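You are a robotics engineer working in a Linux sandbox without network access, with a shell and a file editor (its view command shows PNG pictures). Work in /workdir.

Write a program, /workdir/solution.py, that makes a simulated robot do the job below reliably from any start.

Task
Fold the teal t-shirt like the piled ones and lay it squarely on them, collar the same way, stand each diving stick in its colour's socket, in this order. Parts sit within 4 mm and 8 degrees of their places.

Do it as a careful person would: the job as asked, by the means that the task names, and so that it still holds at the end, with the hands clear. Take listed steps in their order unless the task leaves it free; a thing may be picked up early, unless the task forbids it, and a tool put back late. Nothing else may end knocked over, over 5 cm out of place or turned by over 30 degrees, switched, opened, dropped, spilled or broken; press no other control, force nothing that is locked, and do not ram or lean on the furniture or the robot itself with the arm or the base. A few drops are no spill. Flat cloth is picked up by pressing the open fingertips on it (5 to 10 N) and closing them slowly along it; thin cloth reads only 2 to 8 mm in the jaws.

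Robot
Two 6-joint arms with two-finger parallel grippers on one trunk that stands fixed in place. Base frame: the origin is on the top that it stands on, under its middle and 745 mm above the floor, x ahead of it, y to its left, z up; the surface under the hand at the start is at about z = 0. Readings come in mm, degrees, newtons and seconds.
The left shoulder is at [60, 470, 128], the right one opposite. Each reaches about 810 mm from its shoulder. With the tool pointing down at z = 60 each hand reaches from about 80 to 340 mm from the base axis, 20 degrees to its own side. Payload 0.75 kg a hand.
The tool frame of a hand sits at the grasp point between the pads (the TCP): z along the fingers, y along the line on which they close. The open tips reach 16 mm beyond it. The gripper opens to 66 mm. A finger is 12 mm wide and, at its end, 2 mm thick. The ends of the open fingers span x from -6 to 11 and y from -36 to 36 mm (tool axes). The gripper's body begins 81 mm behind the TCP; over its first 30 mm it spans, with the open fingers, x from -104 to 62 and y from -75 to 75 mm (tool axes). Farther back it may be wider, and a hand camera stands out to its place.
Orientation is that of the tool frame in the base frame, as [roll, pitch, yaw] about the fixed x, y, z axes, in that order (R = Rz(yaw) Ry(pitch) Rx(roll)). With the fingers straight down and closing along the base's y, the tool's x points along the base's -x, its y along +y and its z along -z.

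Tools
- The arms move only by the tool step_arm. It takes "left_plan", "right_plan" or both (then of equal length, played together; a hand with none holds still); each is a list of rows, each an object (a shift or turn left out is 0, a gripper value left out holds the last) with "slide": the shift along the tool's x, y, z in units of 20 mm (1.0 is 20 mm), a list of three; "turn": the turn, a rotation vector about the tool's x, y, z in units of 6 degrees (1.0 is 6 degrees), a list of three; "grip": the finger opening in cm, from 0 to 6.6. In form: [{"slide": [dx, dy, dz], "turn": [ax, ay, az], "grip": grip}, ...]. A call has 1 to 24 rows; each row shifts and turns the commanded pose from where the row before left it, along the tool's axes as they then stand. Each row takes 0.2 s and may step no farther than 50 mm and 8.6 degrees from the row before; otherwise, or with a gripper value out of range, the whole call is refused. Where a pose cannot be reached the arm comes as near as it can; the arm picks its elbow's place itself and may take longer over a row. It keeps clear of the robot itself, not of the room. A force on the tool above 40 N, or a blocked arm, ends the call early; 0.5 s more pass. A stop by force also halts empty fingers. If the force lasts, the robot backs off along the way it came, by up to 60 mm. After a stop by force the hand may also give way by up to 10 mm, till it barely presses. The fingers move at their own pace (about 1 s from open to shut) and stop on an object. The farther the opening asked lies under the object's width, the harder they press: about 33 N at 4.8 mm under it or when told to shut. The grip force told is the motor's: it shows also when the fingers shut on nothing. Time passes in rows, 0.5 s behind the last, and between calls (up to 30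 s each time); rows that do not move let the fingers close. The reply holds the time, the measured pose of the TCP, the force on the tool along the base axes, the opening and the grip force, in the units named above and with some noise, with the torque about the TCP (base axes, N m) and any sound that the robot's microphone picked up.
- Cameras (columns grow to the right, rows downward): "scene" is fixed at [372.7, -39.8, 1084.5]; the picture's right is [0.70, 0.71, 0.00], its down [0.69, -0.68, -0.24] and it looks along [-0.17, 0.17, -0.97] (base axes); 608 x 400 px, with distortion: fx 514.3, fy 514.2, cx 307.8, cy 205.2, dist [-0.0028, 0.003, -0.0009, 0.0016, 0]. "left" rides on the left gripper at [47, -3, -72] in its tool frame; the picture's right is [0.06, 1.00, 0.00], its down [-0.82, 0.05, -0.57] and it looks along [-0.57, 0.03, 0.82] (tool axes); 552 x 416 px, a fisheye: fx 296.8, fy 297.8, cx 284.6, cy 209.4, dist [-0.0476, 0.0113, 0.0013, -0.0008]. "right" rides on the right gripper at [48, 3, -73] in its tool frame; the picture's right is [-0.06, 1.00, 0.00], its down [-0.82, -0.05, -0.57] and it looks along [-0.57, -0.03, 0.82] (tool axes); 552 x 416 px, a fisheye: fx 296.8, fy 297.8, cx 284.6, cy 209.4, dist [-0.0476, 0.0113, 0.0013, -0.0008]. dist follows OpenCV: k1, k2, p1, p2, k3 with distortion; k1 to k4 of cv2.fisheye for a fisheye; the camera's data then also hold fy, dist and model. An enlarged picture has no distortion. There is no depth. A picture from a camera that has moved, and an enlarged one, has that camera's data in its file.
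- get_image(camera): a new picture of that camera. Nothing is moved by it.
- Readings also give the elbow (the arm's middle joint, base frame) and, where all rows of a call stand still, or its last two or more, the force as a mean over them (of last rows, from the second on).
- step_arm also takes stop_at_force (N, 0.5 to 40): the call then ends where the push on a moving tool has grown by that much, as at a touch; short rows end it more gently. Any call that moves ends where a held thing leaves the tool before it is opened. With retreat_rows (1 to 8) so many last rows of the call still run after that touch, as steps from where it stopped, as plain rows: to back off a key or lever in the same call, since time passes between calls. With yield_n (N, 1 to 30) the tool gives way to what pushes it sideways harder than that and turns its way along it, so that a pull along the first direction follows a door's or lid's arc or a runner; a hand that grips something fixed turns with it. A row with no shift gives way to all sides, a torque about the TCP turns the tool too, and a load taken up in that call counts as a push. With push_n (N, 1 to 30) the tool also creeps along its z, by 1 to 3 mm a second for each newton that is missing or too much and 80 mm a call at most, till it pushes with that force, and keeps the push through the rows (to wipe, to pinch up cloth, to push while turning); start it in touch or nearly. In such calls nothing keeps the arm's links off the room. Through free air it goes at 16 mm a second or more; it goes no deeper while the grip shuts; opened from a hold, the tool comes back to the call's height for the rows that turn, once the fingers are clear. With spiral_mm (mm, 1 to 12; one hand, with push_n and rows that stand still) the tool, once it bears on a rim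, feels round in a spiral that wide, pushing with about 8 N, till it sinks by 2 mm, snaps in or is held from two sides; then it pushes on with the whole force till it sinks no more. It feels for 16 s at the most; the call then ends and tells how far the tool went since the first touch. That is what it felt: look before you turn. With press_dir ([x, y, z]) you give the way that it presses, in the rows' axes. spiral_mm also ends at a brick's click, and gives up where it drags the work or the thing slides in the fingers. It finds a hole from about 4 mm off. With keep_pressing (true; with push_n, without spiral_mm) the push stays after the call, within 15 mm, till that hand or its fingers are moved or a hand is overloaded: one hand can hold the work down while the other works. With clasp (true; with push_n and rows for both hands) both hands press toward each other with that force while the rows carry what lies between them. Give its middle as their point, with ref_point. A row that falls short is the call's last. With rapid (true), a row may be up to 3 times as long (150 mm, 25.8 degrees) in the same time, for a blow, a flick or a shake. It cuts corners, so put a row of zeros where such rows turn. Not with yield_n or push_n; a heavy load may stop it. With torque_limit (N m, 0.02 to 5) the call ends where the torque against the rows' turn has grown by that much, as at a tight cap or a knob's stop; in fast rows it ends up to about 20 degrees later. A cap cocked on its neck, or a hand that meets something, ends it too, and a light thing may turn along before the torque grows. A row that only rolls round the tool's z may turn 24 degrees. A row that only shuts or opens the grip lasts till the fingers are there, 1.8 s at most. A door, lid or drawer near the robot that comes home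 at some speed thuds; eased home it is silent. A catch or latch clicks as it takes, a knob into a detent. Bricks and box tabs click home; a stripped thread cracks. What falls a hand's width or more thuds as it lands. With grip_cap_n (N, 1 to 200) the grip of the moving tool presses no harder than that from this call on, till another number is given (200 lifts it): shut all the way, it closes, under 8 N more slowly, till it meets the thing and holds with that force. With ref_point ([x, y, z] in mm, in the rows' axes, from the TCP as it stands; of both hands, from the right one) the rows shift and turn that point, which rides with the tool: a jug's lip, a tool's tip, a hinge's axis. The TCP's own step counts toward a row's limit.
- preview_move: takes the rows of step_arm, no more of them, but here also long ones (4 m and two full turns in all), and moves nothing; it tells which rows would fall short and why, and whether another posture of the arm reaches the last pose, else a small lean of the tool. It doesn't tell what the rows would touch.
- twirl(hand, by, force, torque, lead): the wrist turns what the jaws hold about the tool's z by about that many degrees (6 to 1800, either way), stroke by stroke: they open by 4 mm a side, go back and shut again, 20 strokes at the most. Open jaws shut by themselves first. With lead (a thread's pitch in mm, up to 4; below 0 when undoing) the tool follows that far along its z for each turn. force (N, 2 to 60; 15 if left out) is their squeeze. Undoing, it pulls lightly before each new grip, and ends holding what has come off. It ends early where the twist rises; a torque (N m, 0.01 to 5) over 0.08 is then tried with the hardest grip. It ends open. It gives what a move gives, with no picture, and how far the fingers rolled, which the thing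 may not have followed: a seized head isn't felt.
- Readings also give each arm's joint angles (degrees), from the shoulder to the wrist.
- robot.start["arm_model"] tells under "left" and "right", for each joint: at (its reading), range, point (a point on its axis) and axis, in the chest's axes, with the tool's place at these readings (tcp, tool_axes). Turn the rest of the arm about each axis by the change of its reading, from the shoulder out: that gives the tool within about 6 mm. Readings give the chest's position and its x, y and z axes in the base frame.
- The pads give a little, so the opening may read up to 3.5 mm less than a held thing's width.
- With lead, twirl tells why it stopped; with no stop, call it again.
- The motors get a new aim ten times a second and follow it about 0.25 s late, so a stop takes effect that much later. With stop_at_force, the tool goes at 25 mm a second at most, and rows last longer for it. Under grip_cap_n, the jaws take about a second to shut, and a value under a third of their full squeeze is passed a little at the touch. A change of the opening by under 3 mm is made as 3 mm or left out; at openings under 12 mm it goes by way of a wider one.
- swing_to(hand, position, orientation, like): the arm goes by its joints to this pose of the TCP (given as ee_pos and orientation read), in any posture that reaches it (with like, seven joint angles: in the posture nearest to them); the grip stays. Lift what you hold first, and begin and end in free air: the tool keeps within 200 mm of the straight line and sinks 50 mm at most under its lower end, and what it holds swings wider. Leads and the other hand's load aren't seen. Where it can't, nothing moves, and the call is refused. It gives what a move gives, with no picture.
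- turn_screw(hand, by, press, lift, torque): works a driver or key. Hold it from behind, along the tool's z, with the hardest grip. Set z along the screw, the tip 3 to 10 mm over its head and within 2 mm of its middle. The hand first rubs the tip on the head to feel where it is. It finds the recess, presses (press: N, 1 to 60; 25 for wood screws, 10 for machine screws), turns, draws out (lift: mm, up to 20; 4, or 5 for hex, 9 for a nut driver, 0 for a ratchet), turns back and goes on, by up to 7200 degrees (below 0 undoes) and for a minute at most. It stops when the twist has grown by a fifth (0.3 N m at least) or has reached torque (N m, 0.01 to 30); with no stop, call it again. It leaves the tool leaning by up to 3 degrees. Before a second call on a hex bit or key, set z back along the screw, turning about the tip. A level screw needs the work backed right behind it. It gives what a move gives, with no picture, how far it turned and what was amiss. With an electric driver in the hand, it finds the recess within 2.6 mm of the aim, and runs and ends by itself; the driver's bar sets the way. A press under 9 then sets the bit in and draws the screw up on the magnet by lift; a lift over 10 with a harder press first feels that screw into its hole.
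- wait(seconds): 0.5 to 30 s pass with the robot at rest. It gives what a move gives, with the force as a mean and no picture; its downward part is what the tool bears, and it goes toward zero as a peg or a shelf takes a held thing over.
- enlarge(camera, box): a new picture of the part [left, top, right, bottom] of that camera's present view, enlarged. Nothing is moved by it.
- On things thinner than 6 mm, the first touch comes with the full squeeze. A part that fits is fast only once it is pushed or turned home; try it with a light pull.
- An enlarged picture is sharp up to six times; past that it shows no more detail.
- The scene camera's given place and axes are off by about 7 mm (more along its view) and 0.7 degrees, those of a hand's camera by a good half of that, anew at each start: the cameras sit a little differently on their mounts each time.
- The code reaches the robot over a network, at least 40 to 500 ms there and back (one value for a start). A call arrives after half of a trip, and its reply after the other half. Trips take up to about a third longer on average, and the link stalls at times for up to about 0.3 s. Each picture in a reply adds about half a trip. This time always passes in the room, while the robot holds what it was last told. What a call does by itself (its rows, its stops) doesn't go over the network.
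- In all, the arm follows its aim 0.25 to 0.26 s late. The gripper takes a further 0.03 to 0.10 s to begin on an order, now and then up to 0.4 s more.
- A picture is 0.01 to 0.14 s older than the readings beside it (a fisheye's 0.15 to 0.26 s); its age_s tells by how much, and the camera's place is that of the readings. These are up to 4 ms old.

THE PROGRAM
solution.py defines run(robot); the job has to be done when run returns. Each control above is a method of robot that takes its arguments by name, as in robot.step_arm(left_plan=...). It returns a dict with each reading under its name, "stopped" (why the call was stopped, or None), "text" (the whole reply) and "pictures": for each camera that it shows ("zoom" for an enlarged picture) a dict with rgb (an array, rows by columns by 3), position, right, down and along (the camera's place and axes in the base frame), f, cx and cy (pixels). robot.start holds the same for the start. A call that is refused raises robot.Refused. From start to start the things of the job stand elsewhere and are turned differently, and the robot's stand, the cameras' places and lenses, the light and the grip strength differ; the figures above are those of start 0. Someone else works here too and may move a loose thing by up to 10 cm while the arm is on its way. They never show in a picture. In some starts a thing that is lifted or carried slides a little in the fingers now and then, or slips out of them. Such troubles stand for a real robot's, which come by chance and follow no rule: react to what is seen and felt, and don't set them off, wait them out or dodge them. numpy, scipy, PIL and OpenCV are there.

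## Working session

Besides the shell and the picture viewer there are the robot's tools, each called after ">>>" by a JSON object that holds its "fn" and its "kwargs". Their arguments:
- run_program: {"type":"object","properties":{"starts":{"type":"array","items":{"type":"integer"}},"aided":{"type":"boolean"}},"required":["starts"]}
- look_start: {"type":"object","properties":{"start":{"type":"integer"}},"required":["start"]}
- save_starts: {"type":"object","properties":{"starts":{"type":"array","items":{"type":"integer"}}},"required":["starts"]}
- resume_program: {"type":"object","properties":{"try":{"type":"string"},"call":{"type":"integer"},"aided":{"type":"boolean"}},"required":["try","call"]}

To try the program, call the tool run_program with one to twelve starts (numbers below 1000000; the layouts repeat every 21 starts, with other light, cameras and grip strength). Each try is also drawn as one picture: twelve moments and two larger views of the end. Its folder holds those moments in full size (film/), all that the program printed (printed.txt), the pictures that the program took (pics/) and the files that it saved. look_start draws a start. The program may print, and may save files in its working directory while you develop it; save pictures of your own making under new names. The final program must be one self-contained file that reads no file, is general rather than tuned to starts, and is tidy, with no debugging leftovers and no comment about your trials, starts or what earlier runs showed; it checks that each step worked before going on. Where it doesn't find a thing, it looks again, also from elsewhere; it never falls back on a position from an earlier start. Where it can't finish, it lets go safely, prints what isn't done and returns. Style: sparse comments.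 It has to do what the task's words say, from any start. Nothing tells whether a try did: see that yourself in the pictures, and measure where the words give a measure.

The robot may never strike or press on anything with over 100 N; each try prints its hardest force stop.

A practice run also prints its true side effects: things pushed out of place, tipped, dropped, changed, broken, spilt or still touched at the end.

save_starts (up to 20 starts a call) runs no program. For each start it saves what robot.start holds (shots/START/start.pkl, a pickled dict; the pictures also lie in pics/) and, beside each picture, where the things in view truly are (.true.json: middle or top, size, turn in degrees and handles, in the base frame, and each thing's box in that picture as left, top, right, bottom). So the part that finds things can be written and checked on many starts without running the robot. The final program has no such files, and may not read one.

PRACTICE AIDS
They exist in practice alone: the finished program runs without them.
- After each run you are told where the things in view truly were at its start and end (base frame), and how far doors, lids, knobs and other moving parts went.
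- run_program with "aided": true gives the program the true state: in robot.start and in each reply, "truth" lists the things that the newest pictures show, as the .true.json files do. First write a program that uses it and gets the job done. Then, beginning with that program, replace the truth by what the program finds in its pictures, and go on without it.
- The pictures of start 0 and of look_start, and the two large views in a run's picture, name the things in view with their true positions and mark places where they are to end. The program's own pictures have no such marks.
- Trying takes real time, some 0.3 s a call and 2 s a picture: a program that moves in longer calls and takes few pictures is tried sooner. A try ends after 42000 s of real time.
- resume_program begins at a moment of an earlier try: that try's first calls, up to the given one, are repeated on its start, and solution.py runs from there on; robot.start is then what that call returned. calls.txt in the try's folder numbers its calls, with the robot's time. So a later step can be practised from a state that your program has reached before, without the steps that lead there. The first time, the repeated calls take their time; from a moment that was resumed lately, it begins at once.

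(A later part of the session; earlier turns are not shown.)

View /workdir/dev/t.png

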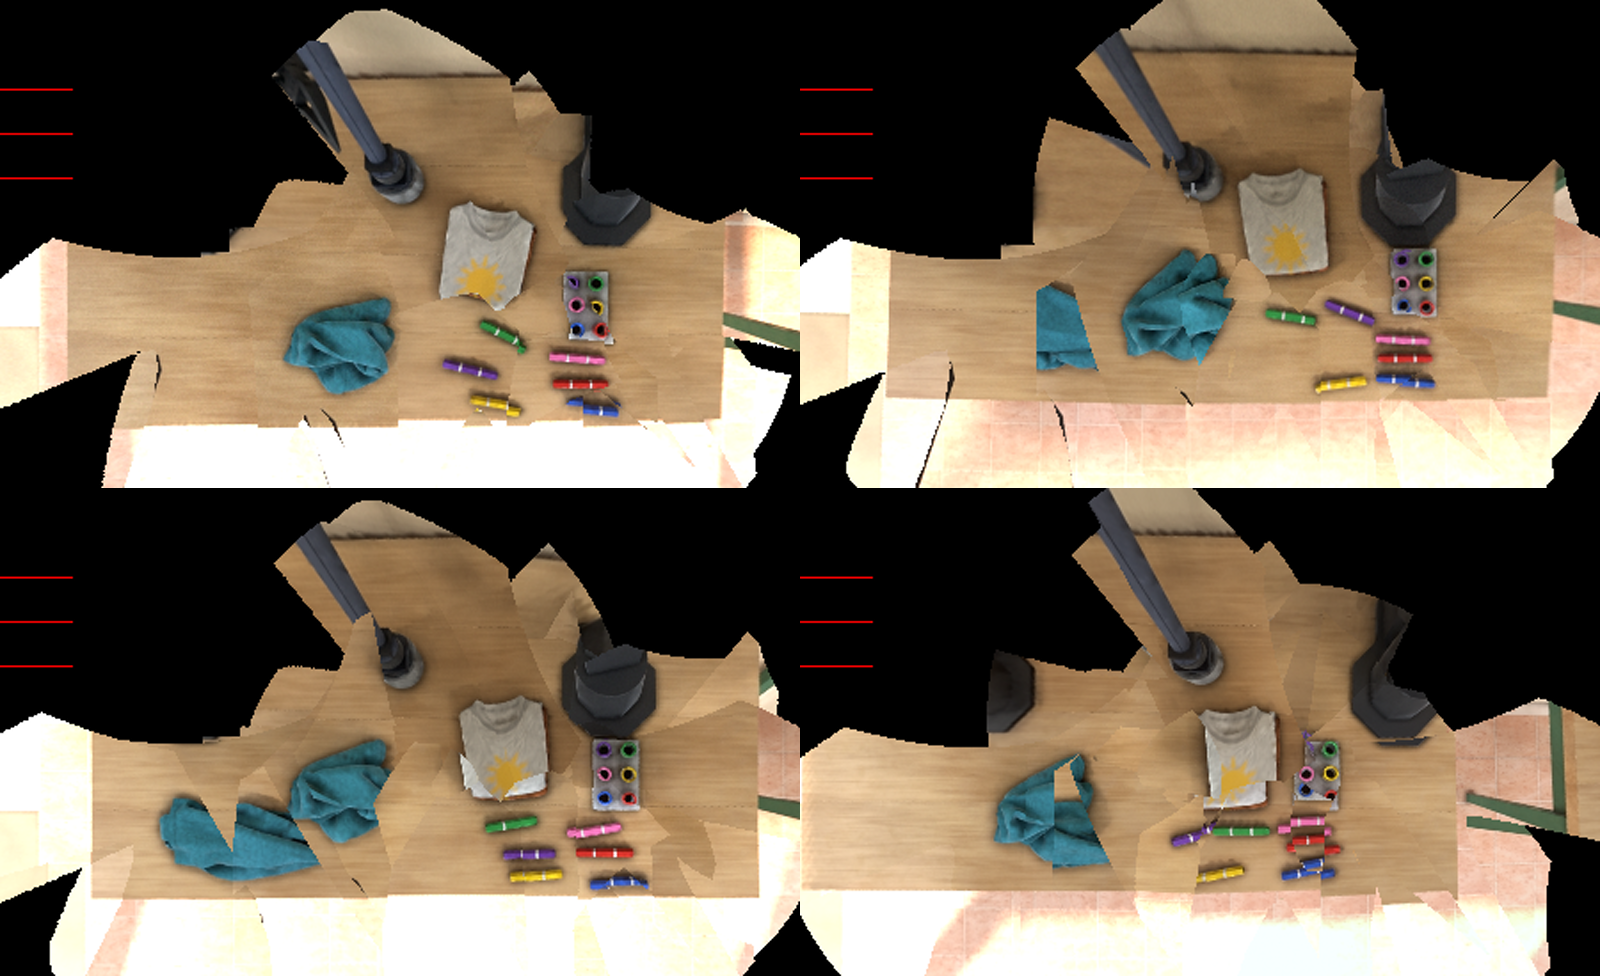

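```bash
cd /workdir; ls dev dev/src; wc -l dev/src/*.py solution.py
```

```text
dev:
__pycache__
build.py
calan.py
calan2.py
calan3.py
colan.py
colan2.py
d1.py
exp009.py
fake.py
fake2.py
fake3.py
heap.py
lib.py
m0.png
m1.png
m2.png
m3.png
mont.py
p1.py
sol.py
solution_012.py
src
src_012
sv.py
t.png
t1.png
t2.png
t_cal.py
t_lane.py
t_per.py
t_pile.py
t_pile2.py
t_stick.py
tile.py
tv.py
vt.py
x_cloth.py
x_fake.py
x_sticks.py

dev/src:
a_core.py
b_marks.py
c_sight.py
d_cloth.py
e_shirt.py
f_sticks.py
z_main.py
   460 dev/src/a_core.py
   131 dev/src/b_marks.py
   210 dev/src/c_sight.py
   157 dev/src/d_cloth.py
   292 dev/src/e_shirt.py
   309 dev/src/f_sticks.py
    38 dev/src/z_main.py
  1594 solution.py
  3191 total
```

```bash
cd /workdir/dev; cat src/a_core.py
```

```text
"""Fold the teal t-shirt onto the pile, then stand the diving sticks in their sockets.

Lengths are in mm, angles in degrees, places in the robot's base frame.
"""
import itertools

import cv2
import numpy as np
from scipy.optimize import least_squares
from scipy.spatial.distance import cdist
import os, pickle, time  #D


class Trouble(Exception):
    """A step that could not be carried out."""


# ---------------------------------------------------------------- geometry

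def vec(*v):
    return np.array(v[0] if len(v) == 1 else v, float)


UP = vec(0, 0, 1)
TOOL = vec([[0, 0, 1], [0, 1, 0], [-1, 0, 0]])
TIP = 16.0
norm = np.linalg.norm


def unit(v):
    return vec(v) / (norm(v) + 1e-12)


def at(p, z):
    return vec(p[0], p[1], z)


def heading(v):
    return np.degrees(np.arctan2(v[1], v[0]))


def bearing(angle):
    return vec(np.cos(np.radians(angle)), np.sin(np.radians(angle)))


def left_of(v):
    return vec(-v[1], v[0])


def wrap(angle, period=360):
    return (angle + period / 2) % period - period / 2


def spin(axis, angle):
    c, s = np.cos(np.radians(angle)), np.sin(np.radians(angle))
    if axis == "x":
        return np.array([[1, 0, 0], [0, c, -s], [0, s, c]])
    if axis == "y":
        return np.array([[c, 0, s], [0, 1, 0], [-s, 0, c]])
    return np.array([[c, -s, 0], [s, c, 0], [0, 0, 1]])


def turned(rotvec):
    return cv2.Rodrigues(np.radians(rotvec))[0]


def turn_between(a, b):
    """Rotation vector from frame a to frame b, in the axes of a."""
    return np.degrees(cv2.Rodrigues(a.T @ b)[0].ravel())


def aim(azimuth, dip, roll=0.0):
    """Tool frame pointing to an azimuth and below level; at roll 0 the camera is underneath."""
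    return spin("z", azimuth) @ spin("y", dip) @ spin("x", roll) @ TOOL


def blend(a, b, t):
    return a[0] + (b[0] - a[0]) * t, a[1] @ turned(turn_between(a[1], b[1]) * t)


def along_path(poses, t):
    i = min(int(t * (len(poses) - 1)), len(poses) - 2)
    return blend(poses[i], poses[i + 1], t * (len(poses) - 1) - i)


def by_tips(tips, frame):
    return vec(tips) - frame[:, 2] * TIP, frame


def tips_of(pose):
    return pose[0] + pose[1][:, 2] * TIP


class Frame:
    """A place and a direction on the table; s runs along the direction and w to its left."""

    def __init__(self, origin, angle):
        self.origin, self.angle = vec(origin[:2]), float(angle)
        self.axes = vec(bearing(angle), bearing(angle + 90))

    def place(self, s, w):
        return self.origin + vec(s, w) @ self.axes

    def places(self, points):
        return self.origin + vec(points) @ self.axes

    def local(self, points):
        return (vec(points)[..., :2] - self.origin) @ self.axes.T


# ---------------------------------------------------------------- arms

def clearance(pose, points, opening):
    """Least distance of the points from the gripper's body and fingers."""
    x, y, z = ((points - pose[0]) @ pose[1]).T
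    y, back = np.abs(y), np.clip(-z + TIP, 0, 97) / 97
    body = np.maximum.reduce([-104 - x, x - 62, y - 75, z + 81, -260 - z])
    camera = np.maximum.reduce([np.abs(x - 47) - 18, y - 20, np.abs(z + 76) - 16])
    fingers = np.maximum.reduce([np.abs(x - 2) - 9 - 16 * back, y - opening / 2 - 3 - 40 * back,
                                 opening / 2 - 8 - y, z - TIP, -81 - z])
    return min(body.min(), camera.min(), fingers.min() + 8)


HULL = vec([(x, y, z) for z in (-81, -125) for x in (-104, -50, 5, 62) for y in (-75, -38, 0, 38, 75)
            if x in (-104, 62) or abs(y) == 75]
           + [(x * i + 2, y * j, z) for x, y, z in ((10, 32, -20), (15, 50, -55), (50, 50, -200))
              for i in (1, -1) for j in (1, -1)] + [(65, 20, -64), (65, -20, -64)])


def hull_of(places, frames):
    return places[..., None, :] + HULL @ np.swapaxes(frames, -1, -2)


class Arm:
    """Kinematics of one arm. `error` holds its joint offsets and its camera's mounting error."""

    UPPER, FORE, HAND, BEND = 305.9, 300.0, 199.7, 11.3
    LOW = vec(-172, -101, 6, -172, -101, -172)
    HIGH = vec(172, 67, 174, 172, 122, 172)
    LEEWAY = sorted(itertools.product(range(-60, 61, 4), range(-80, 81, 10)), key=lambda o: abs(o[0]) + abs(o[1]))

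    def __init__(self, name, start):
        self.name = name
        self.shoulder = vec(start["chest position"]) + start["arm_model"][name]["point"][1]
        self.mirror = np.diag([1.0, -1.0 if name == "left" else 1.0, 1.0])
        self.error = np.zeros(12)

    def forward(self, q):
        base, lean = spin("z", q[0]), np.radians(q[1] + self.BEND)
        fore = base @ spin("y", q[1] + q[2] - 90)
        frame = fore @ spin("x", q[3]) @ spin("y", q[4]) @ spin("x", q[5]) @ TOOL
        p = base @ vec(np.sin(lean), 0, np.cos(lean)) * self.UPPER
        p += fore[:, 0] * self.FORE + frame[:, 2] * self.HAND
        return self.shoulder + self.mirror @ p, self.mirror @ frame @ self.mirror

    def solve(self, places, frames):
        """Joint angles of stacked poses with the wrist bent either way, and which of these are in range."""
        frames = self.mirror @ frames @ self.mirror
        x, y, z = ((places - self.shoulder) @ self.mirror - frames[..., 2] * self.HAND).T
        r, waist = np.hypot(x, y), np.arctan2(y, x)
        d = np.hypot(r, z)
        lean = np.arctan2(r, z) - np.arccos(np.clip(
            (self.UPPER ** 2 + d * d - self.FORE ** 2) / (2 * self.UPPER * d), -1, 1))
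        rise = np.arctan2(z - self.UPPER * np.cos(lean), r - self.UPPER * np.sin(lean))
        cw, sw, cr, sr = np.cos(waist), np.sin(waist), np.cos(rise), np.sin(rise)
        fore = vec([[cw * cr, sw * cr, sr], [-sw, cw, 0 * r], [-cw * sr, -sw * sr, cr]]).transpose(2, 0, 1)
        m = (fore @ frames @ TOOL.T).transpose(1, 2, 0)
        lean -= np.radians(self.BEND)
        q = np.degrees([[waist, lean, np.pi / 2 - lean - rise, np.arctan2(s * m[1, 0], -s * m[2, 0]),
                         s * np.arccos(np.clip(m[0, 0], -1, 1)), np.arctan2(s * m[0, 1], s * m[0, 2])]
                        for s in (1, -1)]).transpose(0, 2, 1)
        return q, ((q >= self.LOW) & (q <= self.HIGH)).all(2) & (110 < d) & (d < self.UPPER + self.FORE - 4) & (r > 60)

    def inverse(self, pose, near=np.zeros(6)):
        q, ok = self.solve(pose[0][None], pose[1][None])
        return min(q[ok], key=lambda q: np.abs(q - near)[3:] @ [2, 1, 1], default=None)

    def shifted(self, pose, q, offsets):
        """A pose that rides on the tool at joint angles q, once these are changed by offsets."""
        (p0, f0), (p1, f1) = self.forward(q), self.forward(q + offsets)
        return p1 + f1 @ f0.T @ (pose[0] - p0), f1 @ f0.T @ pose[1]

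    def toward(self, p):
        return heading(vec(p[:2]) - self.shoulder[:2])

    def distance(self, p):
        return norm(vec(p[:2]) - self.shoulder[:2])

    def comfortable(self, places, frames):
        """Joint angles of stacked poses, and which of them leave some room at every joint."""
        q, ok = self.solve(places, frames)
        plain = np.abs(q[..., 3]).argmin(0), np.arange(len(places))
        q, ok = q[plain], ok[plain]
        _, _, elbow, roll, bend, twist = np.abs(q).T
        return q, ok & (24 < elbow) & (elbow < 166) & (bend < 118) & (twist < 160) & ((bend > 18) | (roll < 8))

    def room(self, places, frames):
        """How far the hand and the forearm keep from the mast, and the hand from the arm's own foot."""
        hull = hull_of(places, frames)
        mast = norm(hull[..., :2], axis=-1) - np.where(hull[..., 2] < 130, 48, 22)
        foot = norm(hull[..., :2] - self.shoulder[:2], axis=-1) - np.where(hull[..., 2] < 200, 62, 0)
        wrist = (places - frames[..., 2] * self.HAND - self.shoulder)[..., None, :2]
        forearm = norm(self.shoulder[:2] + wrist * np.linspace(0.6, 1, 11)[:, None], axis=-1) - 52
        return np.concatenate([mast, foot, forearm], -1).min(-1)

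    def easy(self, pose, room=40):
        return self.comfortable(pose[0][None], pose[1][None])[1][0] and self.room(*pose) > room

    def nearest(self, pose, near):
        """The pose itself or, out of reach, one that leans and shifts as little as it must; and its joints."""
        out = at(bearing(self.toward(pose[0])), 0)
        for lean, shift in self.LEEWAY:
            option = pose[0] + out * shift, turned(np.cross(UP, out) * lean) @ pose[1]
            q = self.inverse(option, near)
            if q is not None:
                return option, q
        raise Trouble(f"the {self.name} hand cannot reach {pose[0].round()}")

    def route(self, q, start, end):
        """Poses from start to end: straight where the joints and the mast allow it, else in a bow or by the joints."""
        steps = np.linspace(0, 1, int(4 + norm(end[0] - start[0]) / 20 + norm(turn_between(start[1], end[1])) / 5))[1:]
        places, frames = (vec(part) for part in zip(*(blend(start, end, t) for t in steps)))
        needed = min(30, self.room(*start) - 4, self.room(*end) - 4)
        for bow in (0, 50, 100, 150):
            bowed = places + np.outer(np.sin(steps * np.pi), (bow, 0, 0))
            if self.room(bowed, frames).min() < needed:
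                continue
            now = q
            for i, (options, ok) in enumerate(zip(*(np.swapaxes(a, 0, 1) for a in self.solve(bowed, frames)))):
                step = min(options[ok], key=lambda o: np.abs(o - now).max(), default=None)
                if step is not None and (np.abs(step - now).max() < 30 or max(abs(now[4]), abs(step[4])) < 12):
                    now = step
                elif i > 1:
                    break
            else:
                return list(zip(bowed, frames)), now
        goal = self.nearest(end, q)[1]
        return [self.forward(q + (goal - q) * t) for t in np.linspace(0, 1, 31)[1:]], goal


# ---------------------------------------------------------------- pictures

WOOD = vec(155, 125, 90)
COLOURS = {  # hue range, least saturation
    "pink": (315, 352, 0.33), "red": (354, 373, 0.55), "yellow": (38, 62, 0.60),
    "green": (85, 145, 0.33), "blue": (215, 245, 0.35), "purple": (255, 300, 0.35),
    "teal": (160, 208, 0.27),
}
FINGER = vec([3, 30, 19], [12, 30, 19], [12, 38, 19], [18, 80, -45], [-20, 85, -81], [-20, 33, -65], [-8, 30, 0])


class Grid:
    """A top view's raster: rows run along x, columns along y."""

    def __init__(self, low, high, step):
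        self.low, self.step = vec(low[:2]), step
        self.xy = np.stack(np.meshgrid(np.arange(low[0], high[0], step), np.arange(low[1], high[1], step),
                                       indexing="ij"), -1)
        self.shape = self.xy.shape[:2]

    def places(self, pixels):
        return self.low + vec(pixels).reshape(-1, 2)[:, ::-1] * self.step

    def pixels(self, places):
        return (((vec(places)[..., :2] - self.low) / self.step)[..., ::-1]).round().astype(np.int32)

    def fill(self, polygon):
        return cv2.fillPoly(np.zeros(self.shape, np.uint8), [self.pixels(polygon)], 1) > 0

    def disc(self, diameter):
        return cv2.getStructuringElement(cv2.MORPH_ELLIPSE, (int(diameter / self.step) | 1,) * 2)

    def outlines(self, mask):
        found = cv2.findContours(mask.astype(np.uint8), cv2.RETR_EXTERNAL, cv2.CHAIN_APPROX_NONE)[0]
        return [self.places(c) for c in sorted(found, key=cv2.contourArea, reverse=True)]


class View:
    """A hand camera's picture, with the fingers masked out."""

    def __init__(self, picture, arm, q, tool, opening=66):
        self.picture, self.arm, self.q = picture, arm, q
        self.given = vec(picture["position"]), np.column_stack([picture[k] for k in ("right", "down", "along")])
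        self.clear = np.zeros(picture["rgb"].shape[:2], np.uint8)
        cv2.circle(self.clear, (round(picture["cx"]), round(picture["cy"])), round(picture["f"]), 1, -1)
        self.clear[[0, -1]] = self.clear[:, [0, -1]] = 0
        edge = np.vstack([np.linspace(a, b, 8) for a, b in zip(FINGER, np.roll(FINGER, -1, 0))])
        edge[:, 1] -= (66 - opening) / 2
        for side in (1, -1):
            outline = self.pixels(tool[0] + (edge * [1, side, 1]) @ tool[1].T, self.given)
            cv2.fillPoly(self.clear, [outline.round().astype(np.int32)], 0)
        self.rgb = picture["rgb"].astype(np.float32)

    def pose(self, error=None):
        error = self.arm.error if error is None else error
        p, frame = self.arm.shifted(self.given, self.q, error[:6])
        return p + frame @ error[6:9], frame @ turned(error[9:])

    def pixels(self, points, pose=None):
        p, frame = pose or self.pose()
        x, y, z = ((vec(points).reshape(-1, 3) - p) @ frame).T
        r = np.hypot(x, y) + 1e-9
        angle = np.minimum(np.arctan2(r, z), 1.7)
        scale = angle * np.polyval([*self.picture["dist"][3::-1], 1], angle ** 2) / r
        return np.column_stack([x * scale * self.picture["f"] + self.picture["cx"],
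                                y * scale * self.picture["fy"] + self.picture["cy"]])

    def sample(self, points):
        """The colours seen at a raster of places, and which of them are in sight."""
        uv = self.pixels(points).astype(np.float32).reshape(*points.shape[:2], 2)
        return (cv2.remap(self.rgb, uv, None, cv2.INTER_LINEAR),
                cv2.remap(self.clear, uv, None, cv2.INTER_NEAREST) > 0)

    def top(self, grid, z):
        return self.sample(np.dstack([grid.xy, np.full(grid.shape, z)]))

    def balance(self, gain):
        """White-balance on the table's wood, or with the given gain where little of it shows."""
        rgb, seen = self.top(Grid((120, -700), (500, 600), 10), 0)
        hue, saturation, value = cv2.cvtColor(rgb, cv2.COLOR_RGB2HSV).transpose(2, 0, 1)
        wood = seen & (np.abs(hue - 32) < 12) & (np.abs(saturation - 0.42) < 0.2) & (value > 60) & (value < 250)
        if wood.sum() > 300:
            gain = WOOD / np.median(rgb[wood], 0)
        self.rgb = (self.rgb * gain).astype(np.float32)
        return gain


def coloured(rgb, name, strictness=1.0):
    hue, saturation, value = cv2.cvtColor(rgb, cv2.COLOR_RGB2HSV).transpose(2, 0, 1)
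    low, high, least = COLOURS[name]
    return ((hue - low) % 360 < high - low) & (saturation > least * strictness) & (value > 22)


def tidy(mask, grid, specks, gaps):
    mask = cv2.morphologyEx(mask.astype(np.uint8), cv2.MORPH_OPEN, grid.disc(specks))
    return cv2.morphologyEx(mask, cv2.MORPH_CLOSE, grid.disc(gaps)) > 0


def measure(outline):
    """Middle, long direction, length, width and area of an outline's convex hull."""
    hull = cv2.convexHull(outline.astype(np.float32))
    m = cv2.moments(hull)
    if m["m00"] < 1:
        return outline[0], vec(1, 0), 0.0, 0.0, 0.0
    along = bearing(heading((m["mu20"] - m["mu02"], 2 * m["mu11"])) / 2)
    return (vec(m["m10"], m["m01"]) / m["m00"], along, np.ptp(outline @ along),
            np.ptp(outline @ left_of(along)), m["m00"])


# ---------------------------------------------------------------- robot

class Rig:
    """Moves the hands and takes pictures. Poses are true ones, corrected by the arms' calibration."""

    def __init__(self, robot):
        self.robot, self.last = robot, robot.start
        self.arms = {name: Arm(name, robot.start) for name in ("left", "right")}
        self.gain = {name: np.ones(3) for name in self.arms}
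        self.calls, self.t0, self.truth = 0, time.time(), {t['name']: t for t in robot.start.get('truth', [])}  #D

    def log(self, *a):  #D
        with open('log.txt', 'a') as f:  #D
            print(f'[{self.calls} t={self.last["t"]} r={time.time() - self.t0:.0f}]', *[np.round(x, 1).tolist() if isinstance(x, (np.ndarray, float)) else x for x in a], file=f)  #D

    def state(self, tag, hands=('left', 'right')):  #D
        self.log(tag, *[f"{h[0]}:{tips_of(self.pose(h)).round().astype(int).tolist()} F{self.force(h).round().astype(int).tolist()} w{self.width(h)} g{self.last[h + '_grasp_force']}" for h in hands], (self.last['stopped'] or '')[:200])  #D

    def joints(self, hand):
        return np.delete(vec(self.last[hand + "_joint angles"]), 2)

    def read_pose(self, hand):
        roll, pitch, yaw = self.last[hand + "_orientation"]
        return vec(self.last[hand + "_ee_pos"]), spin("z", yaw) @ spin("y", pitch) @ spin("x", roll)

    def pose(self, hand):
        arm = self.arms[hand]
        return arm.shifted(self.read_pose(hand), self.joints(hand), arm.error[:6])

    def tips(self, hand):
        return tips_of(self.pose(hand))

    def width(self, hand):
        return self.last[hand + "_width"]

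    def force(self, hand):
        return vec(self.last[hand + "_contact_force"])

    def step(self, plans, **options):
        """Play rows; tells whether they ran to their end."""
        for i in range(0, len(next(iter(plans.values()))), 24):
            self.last = self.robot.step_arm(**{h + "_plan": rows[i:i + 24] for h, rows in plans.items()}, **options)
            self.calls += 1  #D
            self.truth.update({t['name']: t for t in self.last.get('truth', [])})  #D
            if self.last["stopped"]:
                self.state('STOP', plans)  #D
                return False
        return True

    def move(self, left=None, right=None, stride=47, rest=0, **options):
        """Take each hand through its waypoints (place, frame[, opening]); both keep in step."""
        ways = {h: w if isinstance(w, list) else [w] for h, w in (("left", left), ("right", right)) if w is not None}
        if not ways:
            return True
        start, tracks, openings, share = {h: self.read_pose(h) for h in ways}, {}, {}, np.linspace(0, 1, 25)[1:]
        for hand, points in ways.items():
            arm, q, track = self.arms[hand], self.joints(hand), [start[hand]]
            for point in points:
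                end, goal = arm.nearest(point[:2], q)
                if norm(end[0] - point[0]) + norm(turn_between(end[1], point[1])) > 5: self.log('   nudged', hand, point[0], end[0], norm(turn_between(end[1], point[1])))  #D
                path, q = arm.route(q, track[-1], arm.shifted(end, goal, -arm.error[:6]))
                track += [along_path(track[-1:] + path, t) for t in share]
            tracks[hand], openings[hand] = track, [point[2:] for point in points]
        cost = np.max([[max(norm(a[0] - b[0]) / stride, norm(turn_between(a[1], b[1])) / 8.0, 1e-5)
                        for a, b in zip(track, track[1:])] for track in tracks.values()], 0)
        spent = np.r_[0, np.cumsum(cost)]
        times = np.interp(np.linspace(0, spent[-1], int(spent[-1]) + 2)[1:], spent, np.linspace(0, 1, len(spent)))
        plans = {}
        for hand, track in tracks.items():
            poses = [start[hand]] + [along_path(track, t) for t in times]
            plans[hand] = [row(a[1].T @ (b[0] - a[0]), turn_between(a[1], b[1]),
                               *openings[hand][int(t * len(openings[hand]) - 1e-6)])
                           for a, b, t in zip(poses, poses[1:], times)] + [row()] * rest
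        return self.step(plans, **options)

    def settle(self, tolerance, tries, **goals):
        """Make up for the joints' sag and friction."""
        for _ in range(tries):
            off = {h: goal[:2] for h, goal in goals.items() if norm(self.pose(h)[0] - goal[0]) > tolerance}
            if not off or not self.move(**off):
                break

    def grip(self, hands, opening, rows=3):
        return self.step({h: [row(opening=opening)] * rows for h in hands})

    def look(self, hand):
        r = self.robot.get_image(camera=hand)  #D
        self.calls += 1  #D
        self.truth.update({t['name']: t for t in r.get('truth', [])})  #D
        picture = r["pictures"][hand]  #D
        picture = self.robot.get_image(camera=hand)["pictures"][hand]  #F
        view = View(picture, self.arms[hand], self.joints(hand), self.read_pose(hand), self.width(hand))
        self.gain[hand] = view.balance(self.gain[hand])
        pickle.dump((picture, hand, self.joints(hand), self.read_pose(hand), self.arms[hand].error, self.gain[hand], self.truth, self.width(hand)), open(f'v{self.calls:03d}.pkl', 'wb'))  #D
        return view


def row(slide=(0, 0, 0.02), turn=(0, 0, 0), opening=None):
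    step = {"slide": [float(x) / 20 for x in slide], "turn": [float(x) / 6 for x in turn]}
    return step if opening is None else {**step, "grip": float(opening) / 10}


def viewing_pose(arm, target, distance, swing=0.0, slant=0.0, roll=0.0):
    """Tool pose that has the target in the part of the picture that the fingers leave free.

    The line of sight leans by slant from the vertical, away from the shoulder turned by swing.
    """
    azimuth = arm.toward(target) + swing
    sight = aim(azimuth, 90 - slant, roll)
    frame = sight @ spin("y", 15)
    return vec(target) - sight[:, 2] * distance - frame @ vec(47, 0, -72), frame
```

```bash
cd /workdir/dev; cat src/b_marks.py src/c_sight.py
```

```text
# ---------------------------------------------------------------- sticks, sockets, calibration

STICKS = ("purple", "green", "pink", "yellow", "blue", "red")
STICK_LENGTH, STICK_AXIS, SOCKET_TOP, SOCKET_MIDDLE = 120.0, 8.0, 36.0, 22.0
BENCH = Grid((60, -180), (620, 680), 1.0)


def whole_blobs(rgb, seen, grid, colour, gaps):
    """Measures of the blobs of a colour that nothing cuts off."""
    inside = cv2.erode(seen.astype(np.uint8), grid.disc(5)) > 0
    outlines = grid.outlines(tidy(coloured(rgb, colour) & seen, grid, 3, gaps))
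    return [measure(o) for o in outlines if len(o) > 40 and inside[tuple(grid.pixels(o).T[::-1])].all()]


def lying_sticks(view, slack=0.1, grid=BENCH):
    """Middle and direction of each stick that lies in full view."""
    rgb, seen = view.top(grid, STICK_AXIS)
    found = {}
    for colour in STICKS:
        mask = tidy(coloured(rgb, colour) & seen, grid, 5, 1)
        parts = [o for o in grid.outlines(mask) if len(o) > 40 and measure(o)[3] < 45][:7]
        inside = cv2.erode(seen.astype(np.uint8), grid.disc(5)) > 0
        best = slack
        for count in (1, 2, 3):
            for group in itertools.combinations(parts, count):
                outline = np.vstack(group)
                middle, along, length, width, area = measure(outline)
                filled = sum(measure(o)[4] for o in group) / max(area, 1)
                miss = abs(length / (STICK_LENGTH + 2) - 1)
                if (miss < best and 11 < width < 45 and filled > 0.68
                        and inside[tuple(grid.pixels(outline).T[::-1])].all()):
                    best, found[colour] = miss, (middle, along)
    return found


def sockets(view, grid=BENCH):
    """Middle of each socket in view: a round blob of colour beside others of its kind."""
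    rgb, seen = view.top(grid, SOCKET_MIDDLE)
    blobs = [(colour, middle) for colour in STICKS
             for middle, _, length, width, _ in whole_blobs(rgb, seen, grid, colour, 13)
             if 23 < width < 42 and length < 85]
    mates = lambda p, colour: {c for c, q in blobs if c != colour and 38 < norm(p - q) < 80}
    return {c: p for c, p in sorted(blobs, key=lambda b: len(mates(b[1], b[0]))) if len(mates(p, c)) >= 2}


def sightings(view, slack):
    marks = {("stick", c): at(p, STICK_AXIS) for c, (p, _) in lying_sticks(view, slack).items()}
    marks.update({("socket", c): at(p, SOCKET_MIDDLE) for c, p in sockets(view).items()})
    return marks


def adjust(arms, views, slack):
    """Bundle adjustment of both arms' errors and of the sticks' and sockets' places."""
    seen = [sightings(view, slack) for view in views]
    names = sorted({name for marks in seen for name in marks})
    if not names:
        return {}, dict.fromkeys(arms, 0)
    guess = vec([np.median([marks[n] for marks in seen if n in marks], 0) for n in names])
    data = [(view, [names.index(n) for n in marks], view.pixels(list(marks.values())),
             vec([0.5 if n[0] == "socket" else 1 for n in marks])[:, None]) for view, marks in zip(views, seen) if marks]
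    spread = np.tile(vec(1.0, 0.7, 1.0, 2.5, 1.5, 2.0, 2.0, 2.0, 2.0, 0.3, 0.3, 0.3), 2)
    freedom = vec([[40, 40, 3 if n[0] == "socket" else 0.4] for n in names])

    def unpack(x):
        return dict(zip(arms, (x[:24] * spread).reshape(2, 12))), guess + x[24:].reshape(-1, 3) * freedom

    def misses(x):
        errors, points = unpack(x)
        pixels = np.concatenate([((view.pixels(points[i], view.pose(errors[view.arm.name])) - uv) * weight).ravel()
                                 for view, i, uv, weight in data]) / 0.6
        return np.r_[np.sign(pixels) * np.sqrt(4 * np.log1p(pixels ** 2 / 4)), x]

    x = np.r_[np.concatenate([arm.error for arm in arms.values()]) / spread, np.zeros(guess.size)]
    r = least_squares(misses, x, max_nfev=40)  #D
    x = r.x  #D
    x = least_squares(misses, x, max_nfev=40).x  #F
    errors, points = unpack(x)
    for name, arm in arms.items():
        arm.error = errors[name]
    adjust.fit, adjust.spread = r, spread  #D
    counts = {h: sum(len(i) for view, i, _, _ in data if view.arm.name == h) for h in arms}
    return dict(zip(names, points)), counts


def park(rig, hand):
    arm = rig.arms[hand]
    place = arm.shoulder * [1, 1, 0] + vec(170, 130 * np.sign(arm.shoulder[1]), 280)
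    return place, aim(arm.toward(place), 90), 66


def look_at(rig, hand, target, distance, swing=0.0, slant=0.0, roll=0.0, lowest=150):
    """Picture of a target, from as near the asked viewpoint as the arm gets; None if there is none."""
    arm = rig.arms[hand]
    for more, farther in sorted(itertools.product(range(0, 45, 5), range(-90, 200, 30)),
                                key=lambda o: o[0] + abs(o[1]) / 4):
        pose = viewing_pose(arm, target, distance + farther, swing, slant + more, roll)
        if pose[0][2] > lowest and arm.easy(pose):
            rig.move(**{hand: (*pose, 66)}, rest=1)
            return rig.look(hand)
    return None


def calibrate(rig):
    """The joints read some degrees off: find by how much from pictures taken in different postures."""
    rig.move(right=park(rig, "right"))
    views, marks = [], {}
    for spot in ((380, 320, 0), (400, 120, 0), (300, 480, 0), (300, 200, 0)):
        views.append(look_at(rig, "left", spot, 380, slant=10))
        marks.update(sightings(views[-1], 0.15))
        if len(marks) >= 10:
            break
    if len(marks) < 3:
        raise Trouble("the diving sticks and their stand were not found")
    middle = at(np.mean(list(marks.values()), 0), 10)
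    for viewpoint in ((330, 0, 10, -70), (300, -60, 35, -20), (250, 0, 40, 0), (300, 60, 35, 20),
                      (330, 0, 10, 70), (330, 0, 0, 140)):
        views.append(look_at(rig, "left", middle, *viewpoint))
    rig.move(left=park(rig, "left"))
    for viewpoint in ((700, 0, 55, 0), (480, -20, 50, -40), (420, 0, 40, 0), (360, 0, 50, 0), (480, 20, 50, 40),
                      (430, 0, 45, 90), (600, 0, 50, 60)):
        views.append(look_at(rig, "right", middle, *viewpoint))
    views = [view for view in views if view is not None]
    for slack in (0.2, 0.08):
        marks, counts = adjust(rig.arms, views, slack)
    rig.log('calibrated', counts, *[a.error for a in rig.arms.values()], 'res', np.median(np.abs(adjust.fit.fun[:-60])))  #D
    if rig.truth:  #D
        SOCK = {'purple': (-50, -25), 'green': (-50, 25), 'pink': (0, -25), 'yellow': (0, 25), 'blue': (50, -25), 'red': (50, 25)}  #D
        rig.log('  mark errors', [(p - (rig.truth[n[1] + ' diving stick']['centre'] if n[0] == 'stick' else vec(rig.truth['diving stick stand']['centre']) + [*SOCK[n[1]], 4])).round(0).astype(int).tolist() for n, p in marks.items()])  #D
    return marks


# ---------------------------------------------------------------- seeing the shirts

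DESK = Grid((-100, -780), (660, 460), 2.0)
PILE_LENGTH, PILE_WIDTH, PILE_TOP = 229.0, 189.0, 42.0
NECKLINE = (0, 25, 47, 80), (-10, -7, 0, -17)


def mosaic(views, grid, z):
    """Top view pieced together from the steepest sight of each spot, and where there is one."""
    rgb, best = np.zeros((*grid.shape, 3), np.float32), np.full(grid.shape, 0.55)
    for view in views:
        part, seen = view.top(grid, z)
        eye = view.pose()[0]
        steep = seen * (eye[2] - z) / np.hypot(norm(grid.xy - eye[:2], axis=2), eye[2] - z)
        better = steep > best
        rgb[better], best[better] = part[better], steep[better]
    return rgb, best > 0.55


def even(outline, step=2.0):
    """A closed outline, smoothed, counter-clockwise and with evenly spaced points."""
    ring = sum(np.roll(outline, i, 0) for i in (-1, 0, 1)) / 3
    if cv2.contourArea(ring.astype(np.float32), oriented=True) < 0:
        ring = ring[::-1]
    ring = np.vstack([ring, ring[:1]])
    run = np.r_[0, np.cumsum(norm(np.diff(ring, axis=0), axis=1))]
    return np.column_stack([np.interp(np.arange(0, run[-1], step), run, ring[:, i]) for i in (0, 1)])


class Blob:
    """A thing's outline in a top view."""

    def __init__(self, outline, rgb, seen):
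        self.rgb, self.seen, self.mask, self.outline = rgb, seen, DESK.fill(outline), even(outline)
        self.middle, self.area = DESK.xy[self.mask].mean(0), self.mask.sum() * DESK.step ** 2
        inside = cv2.erode(seen.astype(np.uint8), DESK.disc(10)) > 0
        self.cut = outline[~inside[tuple(DESK.pixels(outline).T[::-1])]]
        inner, outer = (cv2.distanceTransform(m.astype(np.uint8), cv2.DIST_L2, 5) for m in (self.mask, ~self.mask))
        self.depths = (inner - outer) * DESK.step

    def depth(self, p):
        return self.depths[tuple(DESK.pixels(p)[::-1])]

    def farthest(self, way, among=None):
        points = self.outline if among is None else self.outline[among]
        reach = points @ way
        middle = np.median(points[reach > reach.max() - 4], 0)
        return points[np.argmin(norm(points - middle, axis=1))]

    def inset(self, p, depth):
        """The place nearest to p that lies that far inside the outline."""
        places = DESK.xy[self.depths >= min(depth, self.depths.max())]
        distances = norm(places - p, axis=1)
        return places[distances < distances.min() + 1].mean(0)

    def corners(self, bluntest=0.41, size=60):
        """Outline indices of the convex corners, with the share of a disc that each one fills."""
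        disc = DESK.disc(size).astype(np.float32)
        cover = cv2.filter2D(self.mask.astype(np.float32), -1, disc / disc.sum())
        share = cover[tuple(DESK.pixels(self.outline).T[::-1])]
        share = sum(np.roll(share, i) for i in range(-2, 3)) / 5 + np.linspace(0, 1e-4, len(share))
        least = np.min([np.roll(share, i) for i in range(-17, 18) if i], 0)
        return [(i, share[i]) for i in np.flatnonzero((share < least) & (share < bluntest))]

    def stretch(self, i, j):
        """The outline from index i on to index j."""
        return np.roll(self.outline, -i, 0)[:(j - i) % len(self.outline) + 1]


def survey(rig, hand, spots, select, z, others=()):
    """Pictures from above until the thing that select() picks is seen whole; None if it is nowhere."""
    views, spots, others, blob = [], list(spots), list(others), None
    for _ in range(10):
        views += [v for v in (look_at(rig, hand, at(spot, z), 400) for spot in spots) if v is not None]
        blob = select(views, *mosaic(views, DESK, z))
        if blob is not None and len(blob.cut) > 2 and len(views) < 7:
            spots = [blob.cut[np.argmin(norm(blob.cut - blob.cut.mean(0), axis=1))] + [7 * len(views), 0]]
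        elif blob is None and others:
            spots = [others.pop(0)]
        else:
            break
    if blob is not None:
        blob.views = views
        pickle.dump((np.clip(blob.rgb, 0, 255).astype(np.uint8), blob.outline, rig.truth.get('teal t-shirt'), z), open(f's{rig.calls:03d}.pkl', 'wb'))  #D
        rig.log('survey', hand, len(views), 'area', round(blob.area), 'cut', len(blob.cut))  #D
    return blob


def pick_shirt(views, rgb, seen):
    mask = tidy(coloured(rgb, "teal") & seen, DESK, 6, 10)
    blobs = [Blob(o, rgb, seen) for o in DESK.outlines(mask)[:4] if len(o) > 100]
    dark = [b for b in blobs if np.median(rgb[b.mask].max(1)) < 190 and b.middle[0] < 580 and b.area > 2500]
    return dark[0] if dark else None


def revised(shirt, view, z):
    """The shirt's outline brought up to date with a close view of a part of it."""
    rgb, seen = view.top(DESK, z)
    eye, teal = view.pose()[0], coloured(rgb, "teal")
    seen &= (norm(DESK.xy - eye[:2], axis=2) < 2.2 * (eye[2] - z)) & (teal | (rgb.max(2) > 70))
    outlines = DESK.outlines(tidy(np.where(seen, teal, shirt.mask), DESK, 6, 10))
    return Blob(outlines[0], rgb, seen) if outlines else shirt


def find_peak(shirt):
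    """The corner to lift a heap by: a sharp one that stands apart from the others, as the neck's points do."""
    corners = [(shirt.outline[i], share) for i, share in shirt.corners()]

    def merit(corner):
        apart = min([norm(p - corner[0]) for p, _ in corners if p is not corner[0]] + [130])
        return apart / 1200 + norm(corner[0] - shirt.middle) / 1500 - corner[1]

    find_peak.merits = sorted(round(merit(c), 3) for c in corners)[::-1]  #D
    return max(corners, key=merit)[0] if corners else shirt.farthest(vec(1, -1))


def find_hem(shirt, lane):
    """The hem's left and right corner: the ends of a long straight edge on the near side."""
    best, hem = np.inf, None
    for (i, first), (j, second) in itertools.permutations(shirt.corners(), 2):
        edge = shirt.stretch(i, j)
        chord = edge[-1] - edge[0]
        bend = np.abs((edge - edge[0]) @ left_of(unit(chord))).max()
        skew = abs(wrap(heading(chord) + 90 - lane.angle))
        if 215 < norm(chord) < 335 and bend < 50 and skew < 60 and shirt.area > 60000:
            cost = (lane.local(edge[[0, -1]])[:, 0].mean() / 60 + (first + second) * 6 + bend / 30 + skew / 40
                    + abs(norm(chord) - 295) / 40)
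            if cost < best:
                best, hem = cost, (edge[0], edge[-1])
    return hem


def find_collar(shirt, expected, radius):
    """Frame between the neck's two points, facing out of the shirt; None if no neckline shows near the expected one."""
    best, collar = 2.4, None
    for i in np.flatnonzero(norm(shirt.outline - expected.origin, axis=1) < radius):
        part = np.roll(shirt.outline, 35 - i, 0)[:71]
        frame = Frame(shirt.outline[i], heading(part[57] - part[13]) - 90)
        s, w = frame.local(part).T
        miss = s - np.interp(np.abs(w), *NECKLINE)
        level = miss[13:58].mean()
        cost = np.hypot(miss[13:58].std(), np.maximum(np.r_[miss[:13], miss[58:]] - level, 0).mean() / 2)
        if cost < best and abs(wrap(frame.angle - expected.angle)) < 35:
            best, collar = cost, Frame(frame.place(level, 0), frame.angle)
    find_collar.best = best  #D
    return collar


def sun_print(rgb, seen):
    return tidy(coloured(rgb, "yellow") & seen, DESK, 30, 1)


def pick_pile(views, rgb, seen):
    """The pale blob round a yellow print."""
    _, saturation, value = cv2.cvtColor(rgb, cv2.COLOR_RGB2HSV).transpose(2, 0, 1)
    for sun in DESK.outlines(sun_print(rgb, seen))[:3]:
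        middle, _, length, width, _ = measure(sun)
        radius = norm(DESK.xy - middle, axis=2)
        about = seen & (radius > 55) & (radius < 110) & ~coloured(rgb, "teal")
        if not 45 < width < length + 1 < 100 or about.sum() < 3000:
            continue
        white, wood = np.percentile(saturation[about], 25), np.median(saturation[seen & (radius > 150)])
        pale = seen & (saturation < (white + wood) / 2) & (value > 0.55 * np.median(value[about]))
        mask = tidy(tidy((pale & (radius < 215)) | (radius < 46), DESK, 4, 16), DESK, 30, 1)
        for outline in DESK.outlines(mask):
            if white < wood - 0.1 and DESK.fill(outline)[radius < 3].all():
                blob = Blob(outline, rgb, seen)
                blob.print = middle
                return blob
    return None


def squared(outline, angle):
    """Frame at the middle of the near edge of the rectangle that fits an outline, and its length and width."""
    def sides(a):
        s, w = Frame((0, 0), a).local(outline).T
        return np.percentile(s, [6, 90]), np.percentile(w, [10, 90]), s, w

    def misfit(a):
        (near, far), (right, left), s, w = sides(a)
        return np.minimum(np.abs([s - near, s - far, w - right, w - left]).min(0), 8).mean()

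    angle = min(angle + np.arange(-30, 30, 0.5), key=misfit)
    (near, far), (right, left), _, _ = sides(angle)
    return Frame(Frame((0, 0), angle).place(near, (right + left) / 2), angle), far - near, left - right


def find_pile(rig, spot=vec(220, 80)):
    """The pile's frame: it starts in the middle of the collar edge and runs toward the fold."""
    for _ in range(4):
        blob = survey(rig, "left", [spot], pick_pile, PILE_TOP - 10, [(220, -60), (200, 220), (350, 80), (250, -220)])
        if blob is None:
            break
        frame, length, width = squared(blob.outline, heading(blob.print - blob.middle))
        rig.log('pile', frame.place(length / 2, 0), frame.angle, length, width, rig.truth.get('folded white t-shirt'))  #D
        if norm(blob.middle - spot) < 70 and abs(length - PILE_LENGTH) < 40 and abs(width - PILE_WIDTH) < 30:
            return Frame(frame.place(length + 5 - PILE_LENGTH, 0), frame.angle)
        spot = blob.middle + (0, 0 if norm(blob.middle - spot) > 30 else 45)
    raise Trouble("the pile was not found")


def table_edge(views):
    """How far ahead the table ends."""
    strip = Grid((420, -620), (660, -20), 2.0)
    rgb, seen = mosaic(views, strip, 0)
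    steps = norm(rgb[4:] - rgb[:-4], axis=2) * (seen[4:] & seen[:-4])
    strength = np.minimum(steps, 60).sum(1) / np.maximum((seen[4:] & seen[:-4]).sum(1), 40)
    return strip.xy[np.argmax(strength) + 2, 0, 0] if strength.max() > 22 else 600.0
```

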